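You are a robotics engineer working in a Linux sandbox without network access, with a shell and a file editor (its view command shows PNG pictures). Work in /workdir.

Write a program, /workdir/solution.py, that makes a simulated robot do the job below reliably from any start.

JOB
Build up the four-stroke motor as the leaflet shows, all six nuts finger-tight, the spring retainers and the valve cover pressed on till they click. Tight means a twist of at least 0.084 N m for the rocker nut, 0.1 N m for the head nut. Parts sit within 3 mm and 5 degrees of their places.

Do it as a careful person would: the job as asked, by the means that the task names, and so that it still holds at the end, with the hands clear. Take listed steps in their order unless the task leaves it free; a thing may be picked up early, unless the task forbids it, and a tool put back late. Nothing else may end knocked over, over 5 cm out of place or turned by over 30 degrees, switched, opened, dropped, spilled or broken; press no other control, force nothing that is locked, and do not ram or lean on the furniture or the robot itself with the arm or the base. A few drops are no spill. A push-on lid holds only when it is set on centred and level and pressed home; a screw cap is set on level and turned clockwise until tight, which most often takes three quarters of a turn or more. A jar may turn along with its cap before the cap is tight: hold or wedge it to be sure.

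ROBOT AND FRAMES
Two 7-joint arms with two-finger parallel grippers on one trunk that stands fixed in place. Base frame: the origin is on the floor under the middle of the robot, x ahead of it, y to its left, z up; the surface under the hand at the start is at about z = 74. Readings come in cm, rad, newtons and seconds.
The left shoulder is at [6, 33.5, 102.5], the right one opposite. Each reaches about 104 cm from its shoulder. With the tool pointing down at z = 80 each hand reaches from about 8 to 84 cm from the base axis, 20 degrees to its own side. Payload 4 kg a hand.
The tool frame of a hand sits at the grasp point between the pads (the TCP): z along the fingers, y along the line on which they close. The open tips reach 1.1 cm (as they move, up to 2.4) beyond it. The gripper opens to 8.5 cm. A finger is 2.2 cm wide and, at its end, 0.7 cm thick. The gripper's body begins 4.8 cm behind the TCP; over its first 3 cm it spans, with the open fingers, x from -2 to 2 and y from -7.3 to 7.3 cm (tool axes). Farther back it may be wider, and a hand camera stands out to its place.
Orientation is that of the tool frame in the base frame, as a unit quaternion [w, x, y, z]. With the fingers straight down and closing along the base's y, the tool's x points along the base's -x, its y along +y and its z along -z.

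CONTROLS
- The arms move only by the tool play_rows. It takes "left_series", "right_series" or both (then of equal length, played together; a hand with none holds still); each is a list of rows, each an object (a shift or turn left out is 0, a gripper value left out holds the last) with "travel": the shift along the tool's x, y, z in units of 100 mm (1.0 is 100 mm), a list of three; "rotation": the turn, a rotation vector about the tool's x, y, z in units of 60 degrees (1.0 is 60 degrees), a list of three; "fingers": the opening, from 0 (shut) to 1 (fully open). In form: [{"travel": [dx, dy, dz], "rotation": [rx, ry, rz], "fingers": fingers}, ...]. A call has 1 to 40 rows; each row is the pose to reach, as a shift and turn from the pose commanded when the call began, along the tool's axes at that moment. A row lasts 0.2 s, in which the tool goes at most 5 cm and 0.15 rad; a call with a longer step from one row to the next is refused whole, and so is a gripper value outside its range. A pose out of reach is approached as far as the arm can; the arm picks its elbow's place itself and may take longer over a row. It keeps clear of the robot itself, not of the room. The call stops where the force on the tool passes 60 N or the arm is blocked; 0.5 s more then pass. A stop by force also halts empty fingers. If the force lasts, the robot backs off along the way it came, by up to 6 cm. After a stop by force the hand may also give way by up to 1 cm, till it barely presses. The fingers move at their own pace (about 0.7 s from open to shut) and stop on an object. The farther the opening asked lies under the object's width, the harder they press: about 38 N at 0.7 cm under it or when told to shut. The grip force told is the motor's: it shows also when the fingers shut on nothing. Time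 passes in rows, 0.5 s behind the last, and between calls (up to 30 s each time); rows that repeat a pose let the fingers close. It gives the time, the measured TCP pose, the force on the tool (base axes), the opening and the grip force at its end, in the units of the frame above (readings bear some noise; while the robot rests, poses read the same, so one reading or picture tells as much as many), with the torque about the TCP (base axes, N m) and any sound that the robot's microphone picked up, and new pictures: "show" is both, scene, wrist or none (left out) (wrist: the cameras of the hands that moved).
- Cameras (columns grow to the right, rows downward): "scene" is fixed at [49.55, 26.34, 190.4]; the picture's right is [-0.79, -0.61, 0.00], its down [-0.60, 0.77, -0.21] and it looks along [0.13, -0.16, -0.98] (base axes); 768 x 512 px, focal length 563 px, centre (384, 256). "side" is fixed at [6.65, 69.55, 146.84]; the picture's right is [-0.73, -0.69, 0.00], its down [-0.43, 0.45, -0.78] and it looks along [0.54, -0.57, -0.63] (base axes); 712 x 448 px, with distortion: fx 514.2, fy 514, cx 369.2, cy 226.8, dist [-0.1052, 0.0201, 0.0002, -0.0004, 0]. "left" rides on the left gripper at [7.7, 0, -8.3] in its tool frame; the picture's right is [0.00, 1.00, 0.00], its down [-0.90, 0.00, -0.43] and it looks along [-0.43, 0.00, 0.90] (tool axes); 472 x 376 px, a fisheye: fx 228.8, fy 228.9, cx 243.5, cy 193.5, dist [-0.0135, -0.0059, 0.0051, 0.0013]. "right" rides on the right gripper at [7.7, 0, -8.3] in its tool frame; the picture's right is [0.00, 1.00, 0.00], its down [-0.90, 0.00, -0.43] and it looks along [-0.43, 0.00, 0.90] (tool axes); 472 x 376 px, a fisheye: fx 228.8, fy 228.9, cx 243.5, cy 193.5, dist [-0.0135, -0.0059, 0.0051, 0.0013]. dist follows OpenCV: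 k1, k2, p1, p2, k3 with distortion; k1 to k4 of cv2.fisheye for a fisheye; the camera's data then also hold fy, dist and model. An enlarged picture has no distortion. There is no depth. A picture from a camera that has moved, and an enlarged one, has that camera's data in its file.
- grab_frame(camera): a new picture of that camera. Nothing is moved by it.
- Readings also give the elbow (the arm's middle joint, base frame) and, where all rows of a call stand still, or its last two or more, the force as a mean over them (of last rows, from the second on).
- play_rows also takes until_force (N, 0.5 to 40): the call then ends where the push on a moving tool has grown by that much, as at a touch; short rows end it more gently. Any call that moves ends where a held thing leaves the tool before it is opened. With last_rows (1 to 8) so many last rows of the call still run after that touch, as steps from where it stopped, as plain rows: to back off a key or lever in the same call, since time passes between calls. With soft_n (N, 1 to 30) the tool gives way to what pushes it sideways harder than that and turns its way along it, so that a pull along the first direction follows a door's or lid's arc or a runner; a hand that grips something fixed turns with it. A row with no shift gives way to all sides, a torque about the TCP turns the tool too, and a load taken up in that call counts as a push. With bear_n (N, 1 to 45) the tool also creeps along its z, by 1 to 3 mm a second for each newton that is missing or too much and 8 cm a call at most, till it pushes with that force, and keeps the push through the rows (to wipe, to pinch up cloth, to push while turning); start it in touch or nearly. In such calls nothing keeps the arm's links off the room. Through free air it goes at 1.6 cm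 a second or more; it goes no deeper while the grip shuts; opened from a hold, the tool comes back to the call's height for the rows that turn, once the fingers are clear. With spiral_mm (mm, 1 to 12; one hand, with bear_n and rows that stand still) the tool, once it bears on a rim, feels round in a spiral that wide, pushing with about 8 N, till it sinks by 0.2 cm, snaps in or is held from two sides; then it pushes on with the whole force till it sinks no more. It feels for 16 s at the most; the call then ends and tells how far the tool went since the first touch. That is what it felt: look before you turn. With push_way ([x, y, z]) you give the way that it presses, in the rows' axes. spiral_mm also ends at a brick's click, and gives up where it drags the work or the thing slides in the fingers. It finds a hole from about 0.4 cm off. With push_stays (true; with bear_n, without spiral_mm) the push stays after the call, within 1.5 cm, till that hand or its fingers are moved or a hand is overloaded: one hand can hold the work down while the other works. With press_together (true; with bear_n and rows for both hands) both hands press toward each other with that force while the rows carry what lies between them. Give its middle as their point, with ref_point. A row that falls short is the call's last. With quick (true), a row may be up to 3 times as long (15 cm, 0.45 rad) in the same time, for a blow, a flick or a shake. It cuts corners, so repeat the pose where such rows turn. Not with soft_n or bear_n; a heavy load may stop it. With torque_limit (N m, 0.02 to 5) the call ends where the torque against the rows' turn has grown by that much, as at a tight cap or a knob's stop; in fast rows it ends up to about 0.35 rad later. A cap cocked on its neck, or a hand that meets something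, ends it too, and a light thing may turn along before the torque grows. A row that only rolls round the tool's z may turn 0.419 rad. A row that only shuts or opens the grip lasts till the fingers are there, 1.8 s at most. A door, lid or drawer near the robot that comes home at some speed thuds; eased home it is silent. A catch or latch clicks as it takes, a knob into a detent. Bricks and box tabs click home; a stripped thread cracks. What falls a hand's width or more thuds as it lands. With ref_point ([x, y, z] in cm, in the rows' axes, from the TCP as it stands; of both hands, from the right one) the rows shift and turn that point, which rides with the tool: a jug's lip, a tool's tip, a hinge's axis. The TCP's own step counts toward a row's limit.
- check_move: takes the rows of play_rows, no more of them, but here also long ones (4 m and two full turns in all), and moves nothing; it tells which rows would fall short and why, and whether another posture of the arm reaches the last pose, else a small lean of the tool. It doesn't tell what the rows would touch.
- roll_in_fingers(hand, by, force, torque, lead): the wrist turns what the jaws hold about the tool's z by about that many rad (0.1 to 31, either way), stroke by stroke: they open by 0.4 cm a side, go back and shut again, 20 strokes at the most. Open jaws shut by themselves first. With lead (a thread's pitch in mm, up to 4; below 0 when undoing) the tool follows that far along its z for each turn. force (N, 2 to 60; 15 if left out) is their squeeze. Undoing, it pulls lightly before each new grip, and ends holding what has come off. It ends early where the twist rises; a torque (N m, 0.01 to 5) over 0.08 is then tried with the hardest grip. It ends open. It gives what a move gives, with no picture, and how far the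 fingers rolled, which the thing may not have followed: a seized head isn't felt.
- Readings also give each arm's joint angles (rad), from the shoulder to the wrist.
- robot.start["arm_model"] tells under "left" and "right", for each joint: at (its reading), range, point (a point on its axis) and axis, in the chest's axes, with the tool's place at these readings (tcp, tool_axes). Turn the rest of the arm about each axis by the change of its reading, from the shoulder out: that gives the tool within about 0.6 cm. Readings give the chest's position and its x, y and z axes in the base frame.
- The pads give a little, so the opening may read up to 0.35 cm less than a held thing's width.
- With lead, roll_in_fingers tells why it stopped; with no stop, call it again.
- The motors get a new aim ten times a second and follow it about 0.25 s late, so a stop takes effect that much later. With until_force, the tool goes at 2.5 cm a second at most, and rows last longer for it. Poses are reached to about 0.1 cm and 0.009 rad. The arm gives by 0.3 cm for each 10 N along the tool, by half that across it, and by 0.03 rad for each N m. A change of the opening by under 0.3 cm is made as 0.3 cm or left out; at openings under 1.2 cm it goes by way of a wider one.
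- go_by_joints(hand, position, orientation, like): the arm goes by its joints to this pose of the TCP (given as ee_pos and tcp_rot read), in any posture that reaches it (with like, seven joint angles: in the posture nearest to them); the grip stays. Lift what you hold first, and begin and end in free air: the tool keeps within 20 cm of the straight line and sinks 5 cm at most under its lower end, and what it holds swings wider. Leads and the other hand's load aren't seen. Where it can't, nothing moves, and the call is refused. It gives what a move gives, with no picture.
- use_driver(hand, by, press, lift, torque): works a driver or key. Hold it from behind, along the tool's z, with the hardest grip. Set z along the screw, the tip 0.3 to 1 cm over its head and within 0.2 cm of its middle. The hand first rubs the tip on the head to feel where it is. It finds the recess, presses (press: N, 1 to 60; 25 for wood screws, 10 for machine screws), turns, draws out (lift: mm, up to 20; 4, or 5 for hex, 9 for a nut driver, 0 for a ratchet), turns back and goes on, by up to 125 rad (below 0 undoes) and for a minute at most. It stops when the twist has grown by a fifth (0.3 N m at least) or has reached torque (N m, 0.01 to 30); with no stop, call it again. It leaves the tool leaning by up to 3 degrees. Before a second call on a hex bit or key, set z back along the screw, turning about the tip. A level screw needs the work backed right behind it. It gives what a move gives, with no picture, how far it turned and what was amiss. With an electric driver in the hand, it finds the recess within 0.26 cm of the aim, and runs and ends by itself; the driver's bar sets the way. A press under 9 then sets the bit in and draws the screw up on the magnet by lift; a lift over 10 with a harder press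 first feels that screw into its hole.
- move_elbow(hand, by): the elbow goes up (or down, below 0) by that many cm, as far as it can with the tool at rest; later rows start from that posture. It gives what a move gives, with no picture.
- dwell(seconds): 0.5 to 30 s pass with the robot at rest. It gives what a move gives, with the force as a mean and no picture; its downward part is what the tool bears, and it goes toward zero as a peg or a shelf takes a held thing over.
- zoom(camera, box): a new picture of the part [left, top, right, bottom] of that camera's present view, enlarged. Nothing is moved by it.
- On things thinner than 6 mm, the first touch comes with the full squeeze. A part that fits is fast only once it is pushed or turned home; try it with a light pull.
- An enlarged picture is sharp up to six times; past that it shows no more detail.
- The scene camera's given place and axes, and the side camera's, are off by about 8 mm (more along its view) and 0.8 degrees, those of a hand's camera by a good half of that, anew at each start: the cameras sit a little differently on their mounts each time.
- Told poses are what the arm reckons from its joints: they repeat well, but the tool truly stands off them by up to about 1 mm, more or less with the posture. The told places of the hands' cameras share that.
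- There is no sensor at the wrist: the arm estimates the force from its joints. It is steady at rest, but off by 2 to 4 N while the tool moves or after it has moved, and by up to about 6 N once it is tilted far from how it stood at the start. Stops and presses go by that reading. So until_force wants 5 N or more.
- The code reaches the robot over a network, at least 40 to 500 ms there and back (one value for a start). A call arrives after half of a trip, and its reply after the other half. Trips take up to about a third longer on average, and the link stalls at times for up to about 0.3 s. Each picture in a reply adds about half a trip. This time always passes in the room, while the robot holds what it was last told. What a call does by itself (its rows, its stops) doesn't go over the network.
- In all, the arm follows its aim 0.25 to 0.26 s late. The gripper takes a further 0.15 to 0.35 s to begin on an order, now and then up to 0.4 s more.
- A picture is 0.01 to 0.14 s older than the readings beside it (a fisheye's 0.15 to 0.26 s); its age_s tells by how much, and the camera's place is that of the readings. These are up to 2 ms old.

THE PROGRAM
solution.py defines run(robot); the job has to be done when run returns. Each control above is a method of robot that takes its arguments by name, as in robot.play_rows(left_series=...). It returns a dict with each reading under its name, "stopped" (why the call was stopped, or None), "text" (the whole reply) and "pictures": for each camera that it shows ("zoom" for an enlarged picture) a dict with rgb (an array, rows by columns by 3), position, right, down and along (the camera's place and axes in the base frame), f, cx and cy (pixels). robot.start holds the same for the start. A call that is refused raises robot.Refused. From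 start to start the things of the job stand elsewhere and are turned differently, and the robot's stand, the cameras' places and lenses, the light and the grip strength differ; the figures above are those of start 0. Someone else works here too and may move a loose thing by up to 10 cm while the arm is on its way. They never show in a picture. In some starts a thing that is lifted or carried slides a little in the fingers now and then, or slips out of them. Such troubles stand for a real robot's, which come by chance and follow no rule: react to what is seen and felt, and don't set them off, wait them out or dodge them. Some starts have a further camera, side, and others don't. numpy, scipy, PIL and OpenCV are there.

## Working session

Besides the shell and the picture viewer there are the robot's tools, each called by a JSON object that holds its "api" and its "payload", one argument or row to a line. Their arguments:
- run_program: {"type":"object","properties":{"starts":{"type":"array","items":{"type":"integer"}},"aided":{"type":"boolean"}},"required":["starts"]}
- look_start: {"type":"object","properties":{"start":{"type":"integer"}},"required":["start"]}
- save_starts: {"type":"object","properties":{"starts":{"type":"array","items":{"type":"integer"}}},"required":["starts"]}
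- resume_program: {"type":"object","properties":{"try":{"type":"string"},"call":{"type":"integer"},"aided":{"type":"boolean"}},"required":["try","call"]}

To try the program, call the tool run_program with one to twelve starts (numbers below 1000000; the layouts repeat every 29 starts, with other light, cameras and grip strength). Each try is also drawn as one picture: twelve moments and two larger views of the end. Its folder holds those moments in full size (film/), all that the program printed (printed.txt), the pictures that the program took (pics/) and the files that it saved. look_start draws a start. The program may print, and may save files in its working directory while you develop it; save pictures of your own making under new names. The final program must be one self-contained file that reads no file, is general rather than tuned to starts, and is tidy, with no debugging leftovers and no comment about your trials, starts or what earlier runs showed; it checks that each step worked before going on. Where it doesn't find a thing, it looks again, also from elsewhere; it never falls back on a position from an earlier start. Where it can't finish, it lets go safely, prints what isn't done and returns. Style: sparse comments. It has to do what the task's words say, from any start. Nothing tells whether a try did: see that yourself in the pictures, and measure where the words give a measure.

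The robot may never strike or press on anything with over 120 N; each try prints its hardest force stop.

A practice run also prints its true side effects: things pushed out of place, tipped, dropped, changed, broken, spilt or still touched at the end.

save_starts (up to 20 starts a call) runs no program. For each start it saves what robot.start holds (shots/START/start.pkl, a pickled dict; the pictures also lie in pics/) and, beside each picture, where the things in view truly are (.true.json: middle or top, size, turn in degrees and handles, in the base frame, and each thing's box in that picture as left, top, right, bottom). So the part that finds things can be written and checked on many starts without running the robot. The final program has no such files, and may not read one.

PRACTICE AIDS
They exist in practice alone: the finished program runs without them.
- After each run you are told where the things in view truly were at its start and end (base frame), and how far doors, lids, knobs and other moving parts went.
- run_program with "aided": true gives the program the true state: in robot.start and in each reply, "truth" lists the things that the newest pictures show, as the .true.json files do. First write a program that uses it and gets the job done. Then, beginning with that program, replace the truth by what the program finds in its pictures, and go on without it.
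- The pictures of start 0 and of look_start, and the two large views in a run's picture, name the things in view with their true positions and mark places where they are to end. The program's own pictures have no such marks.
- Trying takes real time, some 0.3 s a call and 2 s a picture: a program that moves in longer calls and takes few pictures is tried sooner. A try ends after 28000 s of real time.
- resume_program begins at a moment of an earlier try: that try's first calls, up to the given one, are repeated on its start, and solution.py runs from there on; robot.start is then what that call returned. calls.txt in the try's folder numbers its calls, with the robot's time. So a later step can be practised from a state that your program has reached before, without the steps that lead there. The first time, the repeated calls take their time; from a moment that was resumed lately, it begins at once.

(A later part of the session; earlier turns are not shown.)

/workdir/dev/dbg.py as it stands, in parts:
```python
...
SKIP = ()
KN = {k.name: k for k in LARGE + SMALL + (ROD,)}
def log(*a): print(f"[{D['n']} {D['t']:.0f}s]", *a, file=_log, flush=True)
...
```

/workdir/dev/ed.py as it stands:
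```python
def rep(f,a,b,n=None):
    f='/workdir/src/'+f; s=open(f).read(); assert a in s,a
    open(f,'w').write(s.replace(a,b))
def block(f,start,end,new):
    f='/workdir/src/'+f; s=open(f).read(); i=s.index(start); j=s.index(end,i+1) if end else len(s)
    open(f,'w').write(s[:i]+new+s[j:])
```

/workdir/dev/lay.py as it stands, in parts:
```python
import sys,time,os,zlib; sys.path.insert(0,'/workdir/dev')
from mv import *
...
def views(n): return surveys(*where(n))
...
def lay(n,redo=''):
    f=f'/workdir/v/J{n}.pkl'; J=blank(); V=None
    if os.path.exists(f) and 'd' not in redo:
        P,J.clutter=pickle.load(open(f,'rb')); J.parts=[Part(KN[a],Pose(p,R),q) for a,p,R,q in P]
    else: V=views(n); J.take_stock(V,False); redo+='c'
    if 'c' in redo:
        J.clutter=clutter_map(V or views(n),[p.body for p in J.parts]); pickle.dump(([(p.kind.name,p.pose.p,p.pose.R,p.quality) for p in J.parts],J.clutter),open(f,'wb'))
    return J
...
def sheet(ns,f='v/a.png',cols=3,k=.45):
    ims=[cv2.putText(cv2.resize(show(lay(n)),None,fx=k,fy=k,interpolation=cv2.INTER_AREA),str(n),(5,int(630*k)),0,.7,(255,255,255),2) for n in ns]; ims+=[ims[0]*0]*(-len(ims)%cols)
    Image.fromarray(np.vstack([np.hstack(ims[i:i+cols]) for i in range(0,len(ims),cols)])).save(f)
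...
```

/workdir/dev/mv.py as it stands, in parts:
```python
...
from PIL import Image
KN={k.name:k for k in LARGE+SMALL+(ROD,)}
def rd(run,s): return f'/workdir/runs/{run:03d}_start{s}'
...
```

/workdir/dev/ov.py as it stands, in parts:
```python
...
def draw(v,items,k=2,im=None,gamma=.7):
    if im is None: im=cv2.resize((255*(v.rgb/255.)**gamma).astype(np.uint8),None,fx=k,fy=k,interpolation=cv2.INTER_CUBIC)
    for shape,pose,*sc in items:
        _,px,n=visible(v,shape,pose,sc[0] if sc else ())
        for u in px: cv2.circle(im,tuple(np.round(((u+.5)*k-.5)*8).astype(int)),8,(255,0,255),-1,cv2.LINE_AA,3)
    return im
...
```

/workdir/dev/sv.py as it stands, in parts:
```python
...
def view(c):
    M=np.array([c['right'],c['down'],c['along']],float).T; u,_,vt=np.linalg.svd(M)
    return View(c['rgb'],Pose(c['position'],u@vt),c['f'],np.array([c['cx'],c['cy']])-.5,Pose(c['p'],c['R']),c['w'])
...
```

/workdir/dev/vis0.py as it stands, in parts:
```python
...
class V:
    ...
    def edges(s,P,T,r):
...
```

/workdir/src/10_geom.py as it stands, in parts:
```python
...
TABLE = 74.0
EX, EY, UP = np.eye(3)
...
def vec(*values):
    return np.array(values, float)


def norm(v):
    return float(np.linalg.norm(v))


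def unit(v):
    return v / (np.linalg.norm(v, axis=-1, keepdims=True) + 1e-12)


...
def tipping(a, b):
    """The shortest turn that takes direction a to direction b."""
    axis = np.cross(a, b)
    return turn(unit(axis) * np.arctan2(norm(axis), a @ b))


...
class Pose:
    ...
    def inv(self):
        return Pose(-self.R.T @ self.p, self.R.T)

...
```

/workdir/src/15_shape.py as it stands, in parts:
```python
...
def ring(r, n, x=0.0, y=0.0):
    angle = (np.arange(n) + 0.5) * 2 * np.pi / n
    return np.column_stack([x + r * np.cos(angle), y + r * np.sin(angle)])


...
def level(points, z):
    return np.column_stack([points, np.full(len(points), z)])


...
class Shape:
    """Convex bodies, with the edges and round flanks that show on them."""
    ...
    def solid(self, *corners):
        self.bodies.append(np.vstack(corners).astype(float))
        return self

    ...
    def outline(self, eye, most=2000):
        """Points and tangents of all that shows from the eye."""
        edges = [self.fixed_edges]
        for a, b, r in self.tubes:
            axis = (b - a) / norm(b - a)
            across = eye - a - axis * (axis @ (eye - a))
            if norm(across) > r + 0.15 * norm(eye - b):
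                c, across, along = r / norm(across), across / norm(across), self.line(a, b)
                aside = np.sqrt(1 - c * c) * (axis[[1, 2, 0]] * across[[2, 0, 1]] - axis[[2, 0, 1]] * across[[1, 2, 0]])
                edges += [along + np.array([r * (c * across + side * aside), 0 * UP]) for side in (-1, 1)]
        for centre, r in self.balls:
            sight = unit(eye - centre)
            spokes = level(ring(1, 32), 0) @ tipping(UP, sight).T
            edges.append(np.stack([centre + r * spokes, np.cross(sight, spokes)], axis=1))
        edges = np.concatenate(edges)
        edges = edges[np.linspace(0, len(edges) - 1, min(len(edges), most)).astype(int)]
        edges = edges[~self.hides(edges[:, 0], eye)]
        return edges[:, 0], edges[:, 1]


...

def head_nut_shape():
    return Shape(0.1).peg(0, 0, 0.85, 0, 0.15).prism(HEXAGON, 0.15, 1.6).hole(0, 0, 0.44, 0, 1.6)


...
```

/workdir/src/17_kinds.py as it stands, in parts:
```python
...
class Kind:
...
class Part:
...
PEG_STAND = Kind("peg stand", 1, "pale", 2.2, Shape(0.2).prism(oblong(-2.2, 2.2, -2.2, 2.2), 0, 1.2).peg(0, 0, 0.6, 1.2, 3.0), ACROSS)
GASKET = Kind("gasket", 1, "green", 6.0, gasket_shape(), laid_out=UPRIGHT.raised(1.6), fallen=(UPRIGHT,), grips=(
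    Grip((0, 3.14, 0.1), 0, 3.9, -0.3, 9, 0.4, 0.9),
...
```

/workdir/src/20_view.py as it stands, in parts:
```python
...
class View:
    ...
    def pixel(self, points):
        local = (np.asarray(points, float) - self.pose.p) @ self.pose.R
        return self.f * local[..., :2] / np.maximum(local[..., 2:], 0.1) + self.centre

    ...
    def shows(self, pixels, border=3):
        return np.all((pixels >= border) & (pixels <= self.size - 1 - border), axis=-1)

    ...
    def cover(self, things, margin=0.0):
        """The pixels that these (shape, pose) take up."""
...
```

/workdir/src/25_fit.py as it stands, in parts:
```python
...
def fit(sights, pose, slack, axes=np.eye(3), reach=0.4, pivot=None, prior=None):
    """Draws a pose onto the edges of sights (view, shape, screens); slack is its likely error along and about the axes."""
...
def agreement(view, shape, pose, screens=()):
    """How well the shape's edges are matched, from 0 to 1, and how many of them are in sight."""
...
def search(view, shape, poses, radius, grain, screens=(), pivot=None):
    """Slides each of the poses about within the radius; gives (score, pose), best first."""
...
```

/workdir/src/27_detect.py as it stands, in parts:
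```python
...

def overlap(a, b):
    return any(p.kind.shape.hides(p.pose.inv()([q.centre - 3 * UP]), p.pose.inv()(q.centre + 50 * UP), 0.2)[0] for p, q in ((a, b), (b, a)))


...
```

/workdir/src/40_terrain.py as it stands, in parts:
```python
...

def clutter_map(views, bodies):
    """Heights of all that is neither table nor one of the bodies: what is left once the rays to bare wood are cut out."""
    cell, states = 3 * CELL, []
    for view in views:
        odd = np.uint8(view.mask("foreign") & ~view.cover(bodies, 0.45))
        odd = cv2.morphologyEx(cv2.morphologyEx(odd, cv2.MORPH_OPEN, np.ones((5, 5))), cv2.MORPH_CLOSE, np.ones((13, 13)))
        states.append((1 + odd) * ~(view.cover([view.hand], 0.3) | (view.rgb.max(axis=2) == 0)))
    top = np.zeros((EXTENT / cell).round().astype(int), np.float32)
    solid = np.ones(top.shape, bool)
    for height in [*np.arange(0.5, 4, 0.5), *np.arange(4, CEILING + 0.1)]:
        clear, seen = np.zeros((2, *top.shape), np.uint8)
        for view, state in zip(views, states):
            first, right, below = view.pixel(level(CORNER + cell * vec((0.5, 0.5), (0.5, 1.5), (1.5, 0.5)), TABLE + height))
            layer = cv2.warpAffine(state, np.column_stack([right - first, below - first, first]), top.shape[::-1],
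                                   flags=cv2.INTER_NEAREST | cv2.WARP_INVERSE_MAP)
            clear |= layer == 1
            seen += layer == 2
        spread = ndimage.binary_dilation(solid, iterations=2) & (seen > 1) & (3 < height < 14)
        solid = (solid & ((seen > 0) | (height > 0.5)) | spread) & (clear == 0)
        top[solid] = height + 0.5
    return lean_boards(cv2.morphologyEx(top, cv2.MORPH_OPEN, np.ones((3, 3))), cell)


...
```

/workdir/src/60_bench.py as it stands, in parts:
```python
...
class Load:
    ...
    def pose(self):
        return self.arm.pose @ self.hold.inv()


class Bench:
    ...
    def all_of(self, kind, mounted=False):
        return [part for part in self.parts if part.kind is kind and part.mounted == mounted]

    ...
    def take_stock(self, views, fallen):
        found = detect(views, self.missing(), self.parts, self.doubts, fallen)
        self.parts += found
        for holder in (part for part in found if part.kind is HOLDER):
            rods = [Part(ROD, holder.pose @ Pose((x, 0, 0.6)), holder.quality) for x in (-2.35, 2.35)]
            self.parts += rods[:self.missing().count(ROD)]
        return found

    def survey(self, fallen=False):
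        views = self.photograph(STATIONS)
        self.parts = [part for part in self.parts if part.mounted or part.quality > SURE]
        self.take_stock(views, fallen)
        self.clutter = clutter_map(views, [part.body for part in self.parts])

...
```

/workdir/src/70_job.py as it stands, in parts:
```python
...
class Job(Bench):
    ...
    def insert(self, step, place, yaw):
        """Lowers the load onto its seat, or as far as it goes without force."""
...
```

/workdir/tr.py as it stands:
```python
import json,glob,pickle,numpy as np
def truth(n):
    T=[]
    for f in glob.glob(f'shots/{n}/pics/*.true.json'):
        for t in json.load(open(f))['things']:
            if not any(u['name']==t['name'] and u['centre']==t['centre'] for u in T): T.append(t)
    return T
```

View /workdir/v/a.png

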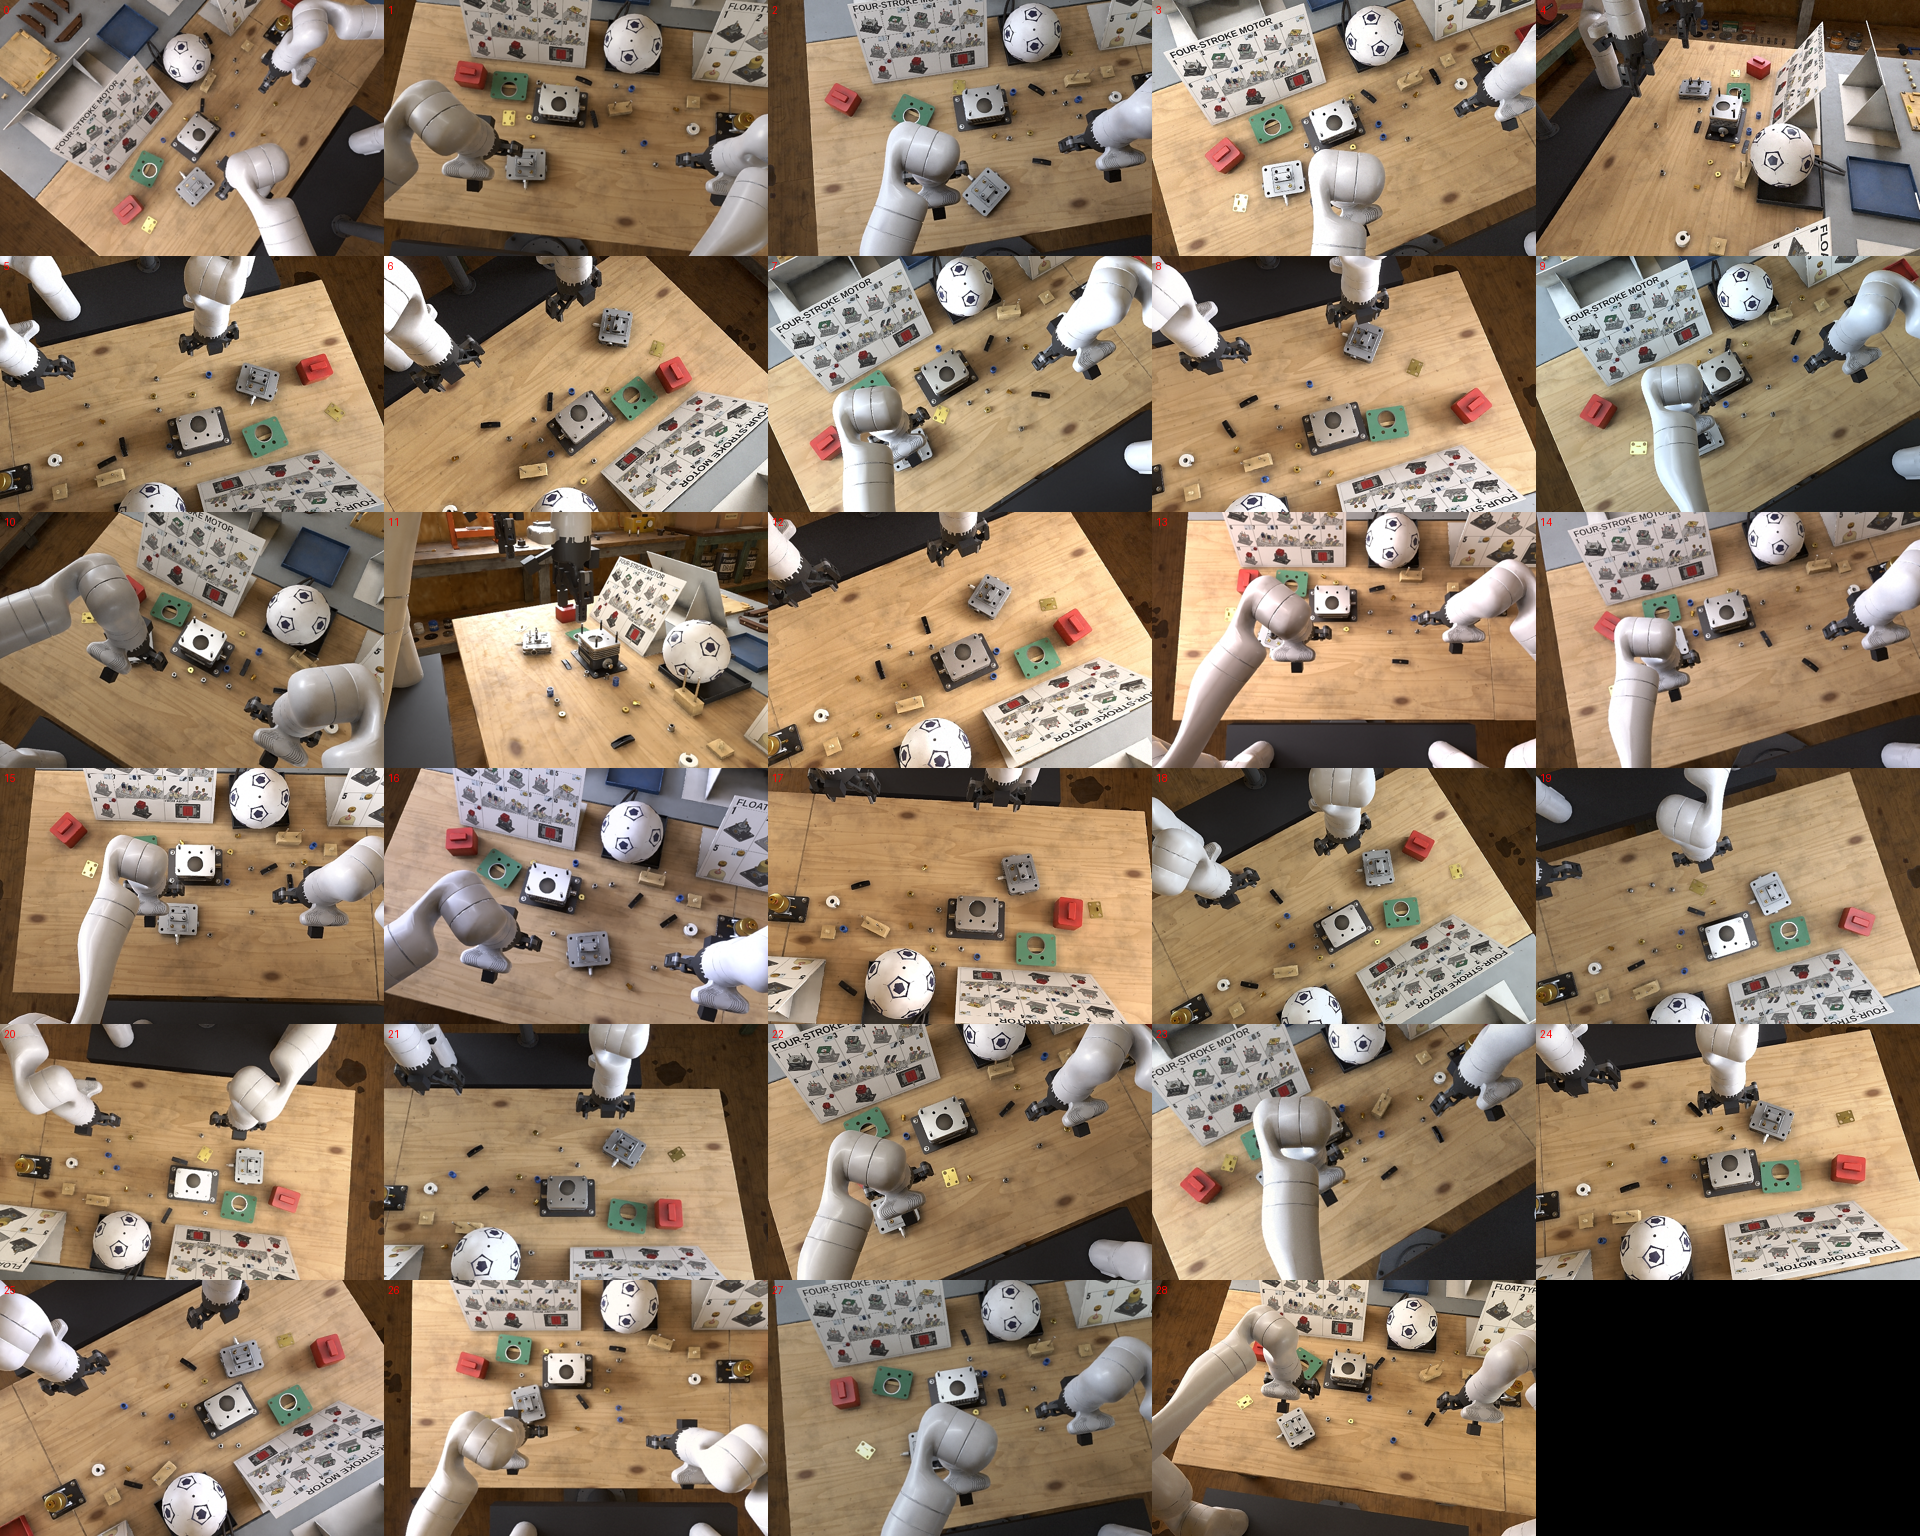

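```bash
cd /workdir; python - <<'E'
import sys; sys.path.insert(0,'dev')
from lay import *
ims=[]
for n in (4,23,21):
    V=views(n)
    for i in (5,3,8,12,13,15,16,17):
        ims.append(cv2.resize(V[i].rgb,(240,240),interpolation=cv2.INTER_AREA))
    print([ (i,v.pose.p.round()) for i,v in enumerate(V)], V[0].rgb.shape)
Image.fromarray(np.vstack([np.hstack(ims[i:i+8]) for i in range(0,len(ims),8)])).save('v/a.png')
E
```

```text
[(0, array([ 52.,  50., 114.])), (1, array([ 51.,  30., 114.])), (2, array([ 51.,  10., 114.])), (3, array([ 64.,  10., 115.])), (4, array([ 64.,  30., 115.])), (5, array([ 64.,  50., 115.])), (6, array([ 82.,  50., 117.])), (7, array([ 82.,  30., 117.])), (8, array([ 82.,  10., 117.])), (9, array([ 51., -46., 113.])), (10, array([ 51., -28., 113.])), (11, array([ 51., -10., 113.])), (12, array([ 64., -10., 114.])), (13, array([ 64., -28., 114.])), (14, array([ 64., -46., 114.])), (15, array([ 82., -46., 116.])), (16, array([ 82., -28., 116.])), (17, array([ 82., -10., 116.]))] (695, 695, 3)
[(0, array([ 52.,  50., 114.])), (1, array([ 52.,  30., 114.])), (2, array([ 52.,  10., 114.])), (3, array([ 65.,  10., 115.])), (4, array([ 65.,  30., 115.])), (5, array([ 65.,  50., 115.])), (6, array([ 82.,  50., 117.])), (7, array([ 82.,  30., 117.])), (8, array([ 82.,  10., 117.])), (9, array([ 52., -46., 115.])), (10, array([ 52., -28., 115.])), (11, array([ 52., -10., 115.])), (12, array([ 65., -10., 116.])), (13, array([ 65., -28., 116.])), (14, array([ 65., -46., 116.])), (15, array([ 82., -46., 117.])), (16, array([ 82., -28., 117.])), (17, array([ 82., -10., 117.]))] (704, 704, 3)
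[(0, array([ 52.,  50., 115.])), (1, array([ 52.,  30., 115.])), (2, array([ 52.,  10., 115.])), (3, array([ 65.,  10., 116.])), (4, array([ 65.,  30., 116.])), (5, array([ 64.,  50., 116.])), (6, array([ 82.,  50., 118.])), (7, array([ 82.,  30., 118.])), (8, array([ 82.,  10., 118.])), (9, array([ 51., -46., 114.])), (10, array([ 51., -28., 114.])), (11, array([ 51., -10., 114.])), (12, array([ 64., -10., 115.])), (13, array([ 64., -28., 115.])), (14, array([ 64., -46., 115.])), (15, array([ 82., -46., 116.])), (16, array([ 82., -28., 116.])), (17, array([ 82., -10., 116.]))] (699, 699, 3)
```

View /workdir/v/a.png

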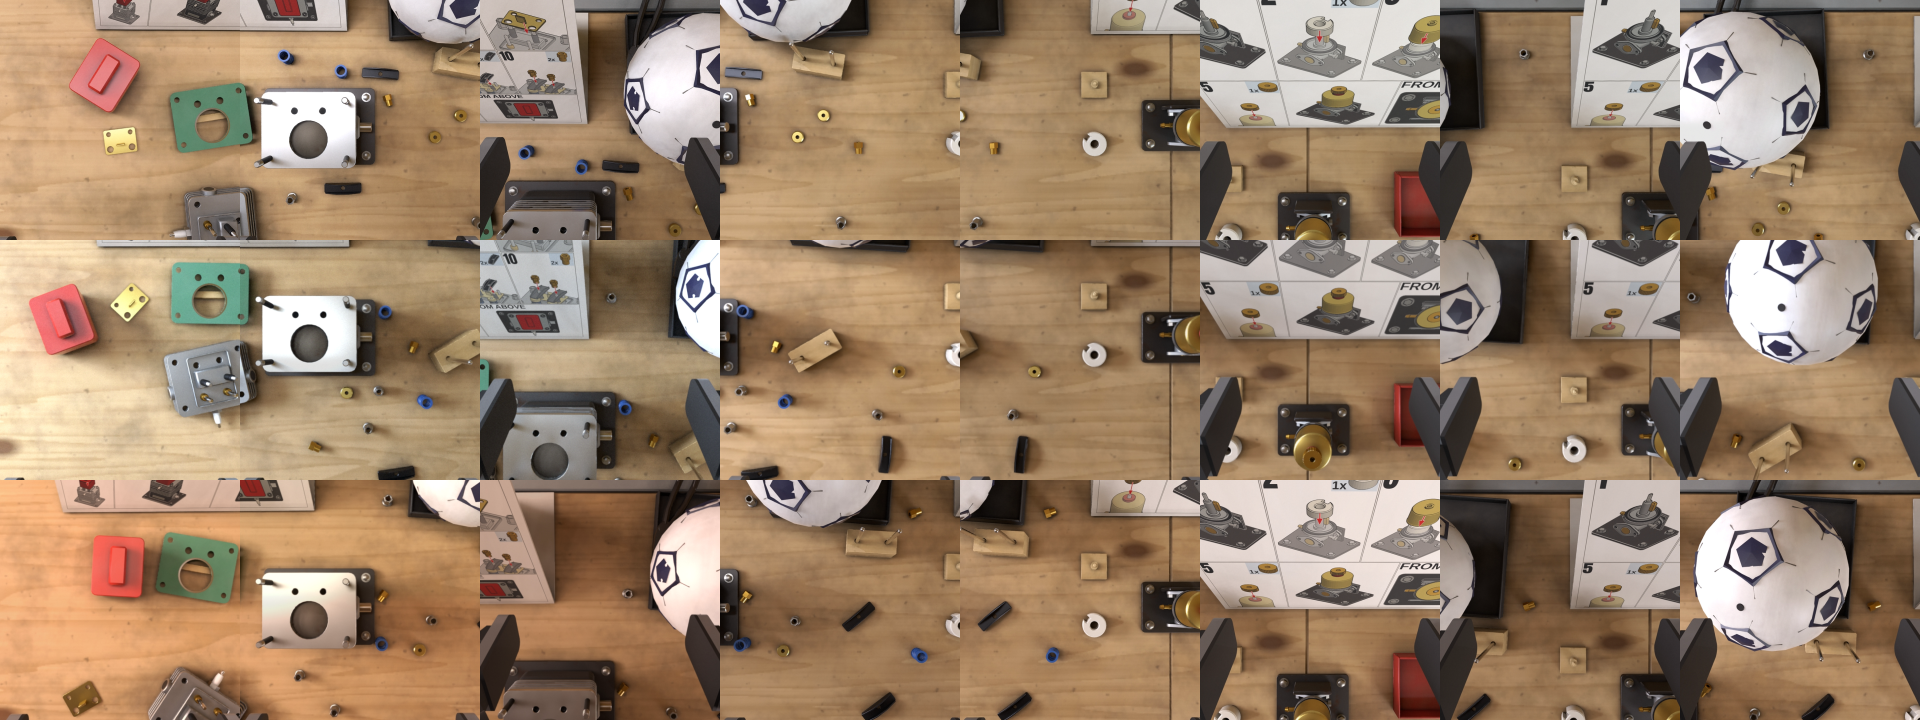

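```bash
cd /workdir; cat > /tmp/e.py <<'E'
import sys; sys.path.insert(0,'/workdir/dev')
from ed import *
rep('15_shape.py','''            sight = unit(eye - centre)
            spokes = level(ring(1, 32), 0) @ tipping(UP, sight).T
            edges.append(np.stack([centre + r * spokes, np.cross(sight, spokes)], axis=1))''','''            sight, c = unit(eye - centre), r / norm(eye - centre)
            spokes = level(ring(1, max(32, int(6.3 * r / self.step))), 0) @ tipping(UP, sight).T
            edges.append(np.stack([centre + r * (c * sight + np.sqrt(1 - c * c) * spokes), np.cross(sight, spokes)], axis=1))''')
E
python /tmp/e.py; head -20 dev/ov.py; python - <<'E'
import sys; sys.path.insert(0,'dev')
from lay import *
from scipy.optimize import minimize
def ball(r):
    s=Shape(.3); s.balls=[(0*UP,r)]; return s.solid(np.vstack([np.eye(3),-np.eye(3)])*.1)
for n in (4,23,21,5,6,7):
    V=[views(n)[i] for i in (3,8,12,16,17)]
    def sc(p):
        S=ball(p[3]); a=[agreement(v,S,Pose(p[:3]),[v.hand]) for v in V]; return -sum(q*k for q,k in a)/(sum(k for q,k in a)+50)
    best=[]
    for r in (8.5,9,9.5,10,10.5,11):
        S=ball(r); c=[search(V[-1],S,[Pose((x,y,74.3+r))],3,.2,[V[-1].hand]) for x in (83,88,93) for y in (-15,-10,-5,0)]
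        best.append((max((k[0] for k in c if k),key=lambda k:k[0]),r))
    (s,P),r=max(best,key=lambda b:b[0][0]); res=[]
    for r2 in (8.5,9,9.5,10,10.5,11):
        p0=V[-1].pose.p+(P.p-V[-1].pose.p)*r2/r
        Q=fit([(v,ball(r2),[v.hand]) for v in V],Pose(p0),vec(1,1,1,0,0,0),reach=.8); res.append((round(-sc([*Q.p,r2]),2),r2,Q.p.round(1)))
    print(n,round(s,2),r,P.p.round(1),sorted(res,key=lambda a:-a[0])[:3])
E
```

```text
import sys; sys.path.insert(0,'/workdir/dev')
from sv import *
g5=pickle.load(open('/workdir/v/g5.pkl','rb'))
def cal(c):
    h=np.array([g5['%s%d'%(c['side'][0].upper(),i)] for i in range(6)]); v=view(c); v.pose=v.pose@Pose(h[:3],turn(h[3:])); return v
def draw(v,items,k=2,im=None,gamma=.7):
    if im is None: im=cv2.resize((255*(v.rgb/255.)**gamma).astype(np.uint8),None,fx=k,fy=k,interpolation=cv2.INTER_CUBIC)
    for shape,pose,*sc in items:
        _,px,n=visible(v,shape,pose,sc[0] if sc else ())
        for u in px: cv2.circle(im,tuple(np.round(((u+.5)*k-.5)*8).astype(int)),8,(255,0,255),-1,cv2.LINE_AA,3)
    return im
def fs(v): return [(finger_shape(round(v.width,1)),v.tool)]
def unpack(d): return View(d['rgb'],Pose(*d['cam']),d['f'],d['c'],Pose(*d['tool']),d['w'])
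def survey(n):
    if n>=12: return [unpack(d) for d in pickle.load(open(f'/workdir/runs/021_start{n}/survey.pkl','rb'))]
    S=pickle.load(open(f'/workdir/runs/007_start{n}/shots.pkl','rb')); F=[view(c) for c in S if c['tag']=='fingers']
    E={'left':mount_error(F[:3])[1],'right':mount_error(F[3:])[1]}; S=[c for c in S if c['tag']!='fingers']; out=[]
    for i in range(0,len(S),4):
        T=[view(s) for s in S[i:i+4]]
        for t in T: t.pose=t.pose@E[S[i]['side']]
4 0.41 10 [83.5 -2.6 84.3] [(0.54, 9.5, array([83.4, -2.9, 85.1])), (0.53, 10, array([83.8, -2.7, 84.4])), (0.43, 8.5, array([83.2, -3.6, 88.4]))]
23 0.38 9.5 [ 88.3 -10.   83.8] [(0.55, 9.5, array([ 88.7, -10.1,  83.8])), (0.49, 10, array([ 89. , -10.1,  83.5])), (0.43, 8.5, array([ 87.9, -10. ,  88.6]))]
21 0.3 9.5 [83.7 -6.5 83.8] [(0.48, 9.5, array([83.1, -6.3, 84.4])), (0.38, 10, array([83.7, -6.4, 82.8])), (0.31, 9, array([83.4, -6.5, 85.5]))]
5 0.32 10 [ 83.2 -18.1  84.3] [(0.49, 9.5, array([ 83.2, -17.8,  85. ])), (0.48, 10, array([ 83.4, -17.6,  83.1])), (0.4, 11, array([ 83.4, -18.6,  80.2]))]
6 0.23 11 [89.8 -0.6 85.3] [(0.25, 8.5, array([87.8, -2.6, 93.1])), (0.18, 9.5, array([88.5, -1.7, 90.1])), (0.18, 10, array([88.8, -1.3, 88.3]))]
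7 0.33 10 [ 83.7 -14.3  84.3] [(0.49, 8.5, array([ 83.3, -13.6,  88.5])), (0.46, 9.5, array([ 83.6, -14. ,  85.1])), (0.46, 10, array([ 83.7, -14.2,  83.5]))]
```

```bash
cd /workdir; cat > /tmp/e.py <<'E'
import sys; sys.path.insert(0,'/workdir/dev')
from ed import *
rep('15_shape.py','''def head_nut_shape():''','''def ball_shape(r):
    shape = Shape(0.3)
    shape.balls = [(0 * UP, r)]
    rings = [level(ring(r * np.cos(a), 24), r * np.sin(a)) for a in (-1.4, -0.7, *np.linspace(0, 1.4, 10))]
    for pair in zip(rings, rings[1:]):
        shape.solid(*pair)
    return shape


def head_nut_shape():''')
rep('17_kinds.py','''GASKET = Kind(''','''BALL = Kind("ball", 1, "foreign", 9.5, ball_shape(9.6), 0)
GASKET = Kind(''')
rep('27_detect.py','''def overlap(a, b):''','''def find_ball(views):
    """The ball that lies behind the parts, by its round outline; a list of one or none."""
    def merit(pose):
        scores, counts = np.array([agreement(view, BALL.shape, pose, [view.hand]) for view in views]).T
        return scores @ counts / (counts.sum() + 50)

    grid = [Pose((x, y, TABLE + 10.4)) for x in (83, 89) for y in np.arange(-42, 43, 6)]
    offers = [offer for view in views if view.pose.p[0] > 75 for pose in grid if view.shows(view.pixel(pose.p), -40)
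              for offer in search(view, BALL.shape, [pose], 3.5, 0.25, [view.hand])]
    sights = [(view, BALL.shape, [view.hand]) for view in views]
    fits = [fit(sights, pose, vec(1, 1, 0.3, 0, 0, 0), reach=0.8) for _, pose in sorted(offers, key=lambda offer: -offer[0])[:4]]
    return [Part(BALL, pose, 1.0) for pose in sorted(fits, key=merit)[-1:] if merit(pose) > 0.2]


def overlap(a, b):''')
E
python /tmp/e.py; python - <<'E'
import sys; sys.path.insert(0,'dev')
from lay import *
ims=[]
for n in range(1,29):
    V=views(n); t=time.time(); B=find_ball(V); t=time.time()-t
    if not B: print(n,'none'); continue
    P=B[0].pose; print(n,P.p.round(1),[round(agreement(v,BALL.shape,P,[v.hand])[0],2) for v in V if agreement(v,BALL.shape,P,[v.hand])[1]>15],'%.1fs'%t)
    ims.append(cv2.resize(draw(V[17],[(BALL.shape,P)],k=1,gamma=1),(270,270),interpolation=cv2.INTER_AREA))
ims+=[ims[0]*0]*(-len(ims)%7)
Image.fromarray(np.vstack([np.hstack(ims[i:i+7]) for i in range(0,len(ims),7)])).save('v/a.png')
E
```

```text
1 [ 88.9 -25.7  84.3] [0.94, 0.95, 0.74, 0.8, 0.66] 2.2s
2 [ 88.2 -18.6  84.1] [0.9, 0.95, 0.85, 0.68] 1.3s
3 [ 88.3 -11.8  84.2] [0.98, 0.83, 0.94, 0.92, 0.62] 1.2s
4 [83.3 -2.8 84.4] [0.89, 0.81, 0.82, 0.81, 0.61] 1.3s
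5 [ 83.1 -17.5  84.6] [0.6, 0.66, 0.62, 0.8] 1.3s
6 [ 82.6 -20.1  84.4] [0.65, 0.83, 0.82, 0.65, 0.71] 1.4s
7 [ 83.4 -14.1  84.1] [0.53, 0.82, 0.85, 0.66, 0.43] 1.4s
8 [ 84.  -21.3  84.8] [0.48, 0.53, 0.55, 0.9, 0.64] 1.3s
9 [ 82.9 -14.5  84.3] [0.27, 0.68, 0.74, 0.8, 0.53] 1.3s
10 [ 83.9 -10.8  84.1] [0.81, 0.39, 0.93, 0.89, 0.72, 0.59] 1.4s
11 [88.6 -5.2 84.2] [0.9, 0.8, 0.9, 0.69, 0.62] 1.4s
12 [ 83.7 -12.1  84.2] [0.9, 0.62, 0.9, 0.91, 0.86, 0.55] 1.8s
13 [ 83.7 -15.2  84.3] [0.39, 0.83, 0.84, 0.74, 0.52] 1.3s
14 [ 87.6 -17.3  84.1] [0.84, 0.9, 0.77, 0.63] 1.2s
15 [83.  -3.9 84.6] [0.75, 0.71, 0.49, 0.59, 0.9] 1.4s
16 [ 88.4 -10.2  84. ] [0.66, 0.67, 0.87, 0.93, 0.69] 1.2s
17 [83.9 -4.1 84.7] [0.6, 0.55, 0.65, 0.43, 0.91] 1.3s
18 [ 82.8 -21.9  84.7] [0.64, 0.72, 0.44, 0.91, 0.74] 1.2s
19 [ 88.8 -10.3  84.4] [0.3, 0.92, 0.82, 0.76] 1.2s
20 [ 83.5 -20.4  84.7] [0.42, 0.58, 0.61, 0.9, 0.69] 1.4s
21 [82.9 -6.5 84.4] [0.86, 0.74, 0.9, 0.85, 0.84, 0.64] 1.6s
22 [ 82.6 -28.9  84.1] [0.83, 0.88, 0.89, 0.72, 0.58, 0.5] 1.7s
23 [ 88.6 -10.2  84.4] [0.83, 0.93, 0.84, 0.76] 1.5s
24 [81.8 -7.8 84.1] [0.83, 0.65, 0.74, 0.75, 0.69, 0.52] 1.4s
25 [ 82.9 -12.3  84.4] [0.59, 0.71, 0.93, 0.86, 0.64, 0.58] 1.3s
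26 [88.7 -4.7 84.4] [0.9, 0.81, 0.95, 0.84, 0.69] 1.3s
27 [ 83.7 -15.2  84.1] [0.98, 0.91, 0.9, 0.72, 0.54] 1.3s
28 [ 87.8 -20.1  84.2] [0.9, 0.93, 0.9, 0.8, 0.72] 1.4s
```

View /workdir/v/a.png

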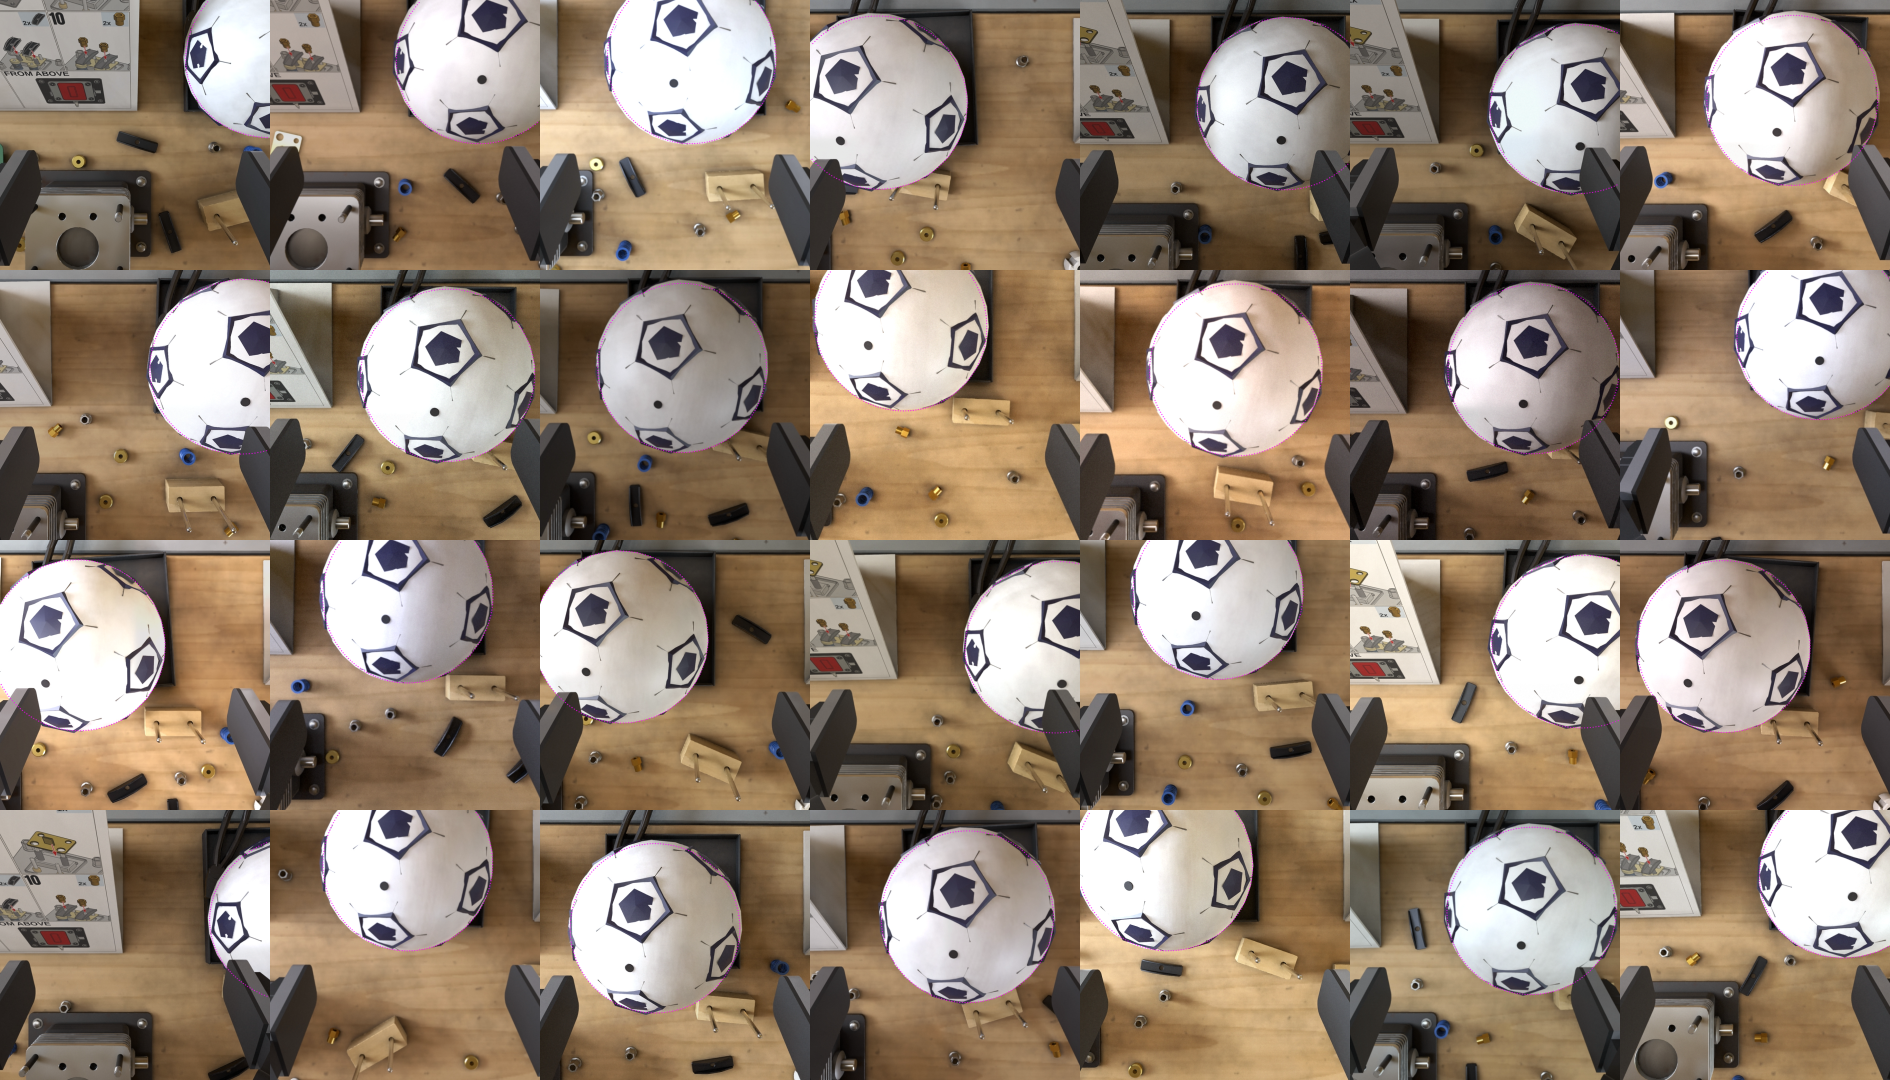

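```bash
cd /workdir; cat > /tmp/e.py <<'E'
import sys; sys.path.insert(0,'/workdir/dev')
from ed import *
rep('27_detect.py','p.pose.inv()(q.centre + 50 * UP)','p.pose.inv()(q.centre + 4 * UP)')
rep('60_bench.py','''        self.take_stock(views, fallen)
        self.clutter = clutter_map(views, [part.body for part in self.parts])''','''        self.parts += [] if self.all_of(BALL) else find_ball(views)
        self.take_stock(views, fallen)
        self.clutter = clutter_map(views, self.parts)''')
rep('40_terrain.py','def clutter_map(views, bodies):','def clutter_map(views, parts):')
rep('40_terrain.py','nor one of the bodies','nor one of the parts')
rep('40_terrain.py','~view.cover(bodies, 0.45))','~view.cover([part.body for part in parts], 0.45))')
rep('40_terrain.py','''        states.append((1 + odd) * ~(view.cover([view.hand], 0.3) | (view.rgb.max(axis=2) == 0)))''','''        unseen = view.cover([view.hand] + [part.body for part in parts if part.kind is BALL], 0.5) | (view.rgb.max(axis=2) == 0)
        states.append((1 + odd) * ~unseen)''')
E
python /tmp/e.py; sed -i 's/KN={k.name:k for k in LARGE+SMALL+(ROD,)}/KN={k.name:k for k in LARGE+SMALL+(ROD,BALL)}/' dev/mv.py; sed -i 's/KN = {k.name: k for k in LARGE + SMALL + (ROD,)}/KN = {k.name: k for k in LARGE + SMALL + (ROD, BALL)}/' dev/dbg.py
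sed -i "s/else: V=views(n); J.take_stock(V,False); redo+='c'/else: V=views(n); J.parts+=find_ball(V); J.take_stock(V,False); redo+='c'/; s/clutter_map(V or views(n),\[p.body for p in J.parts\])/clutter_map(V or views(n),J.parts)/" dev/lay.py
(python dev/lay.py 'range(1,15)' d > v/l1.txt &  python dev/lay.py 'range(15,29)' d > v/l2.txt; wait); cat v/l1.txt v/l2.txt | grep -v 'bad \[\] low \[\]'; python -c "
import sys; sys.path.insert(0,'dev')
from lay import *
sheet(range(1,16))"
```

```text
1 missing [] bad [] low [('rocker nut', 0.44)]
3 missing [] bad [] low [('head nut', 0.48)]
10 missing [] bad [] low [('rocker nut', 0.49)]
12 missing [] bad [] low [('rocker nut', 0.5)]
16 missing [] bad [] low [('head nut', 0.41)]
```

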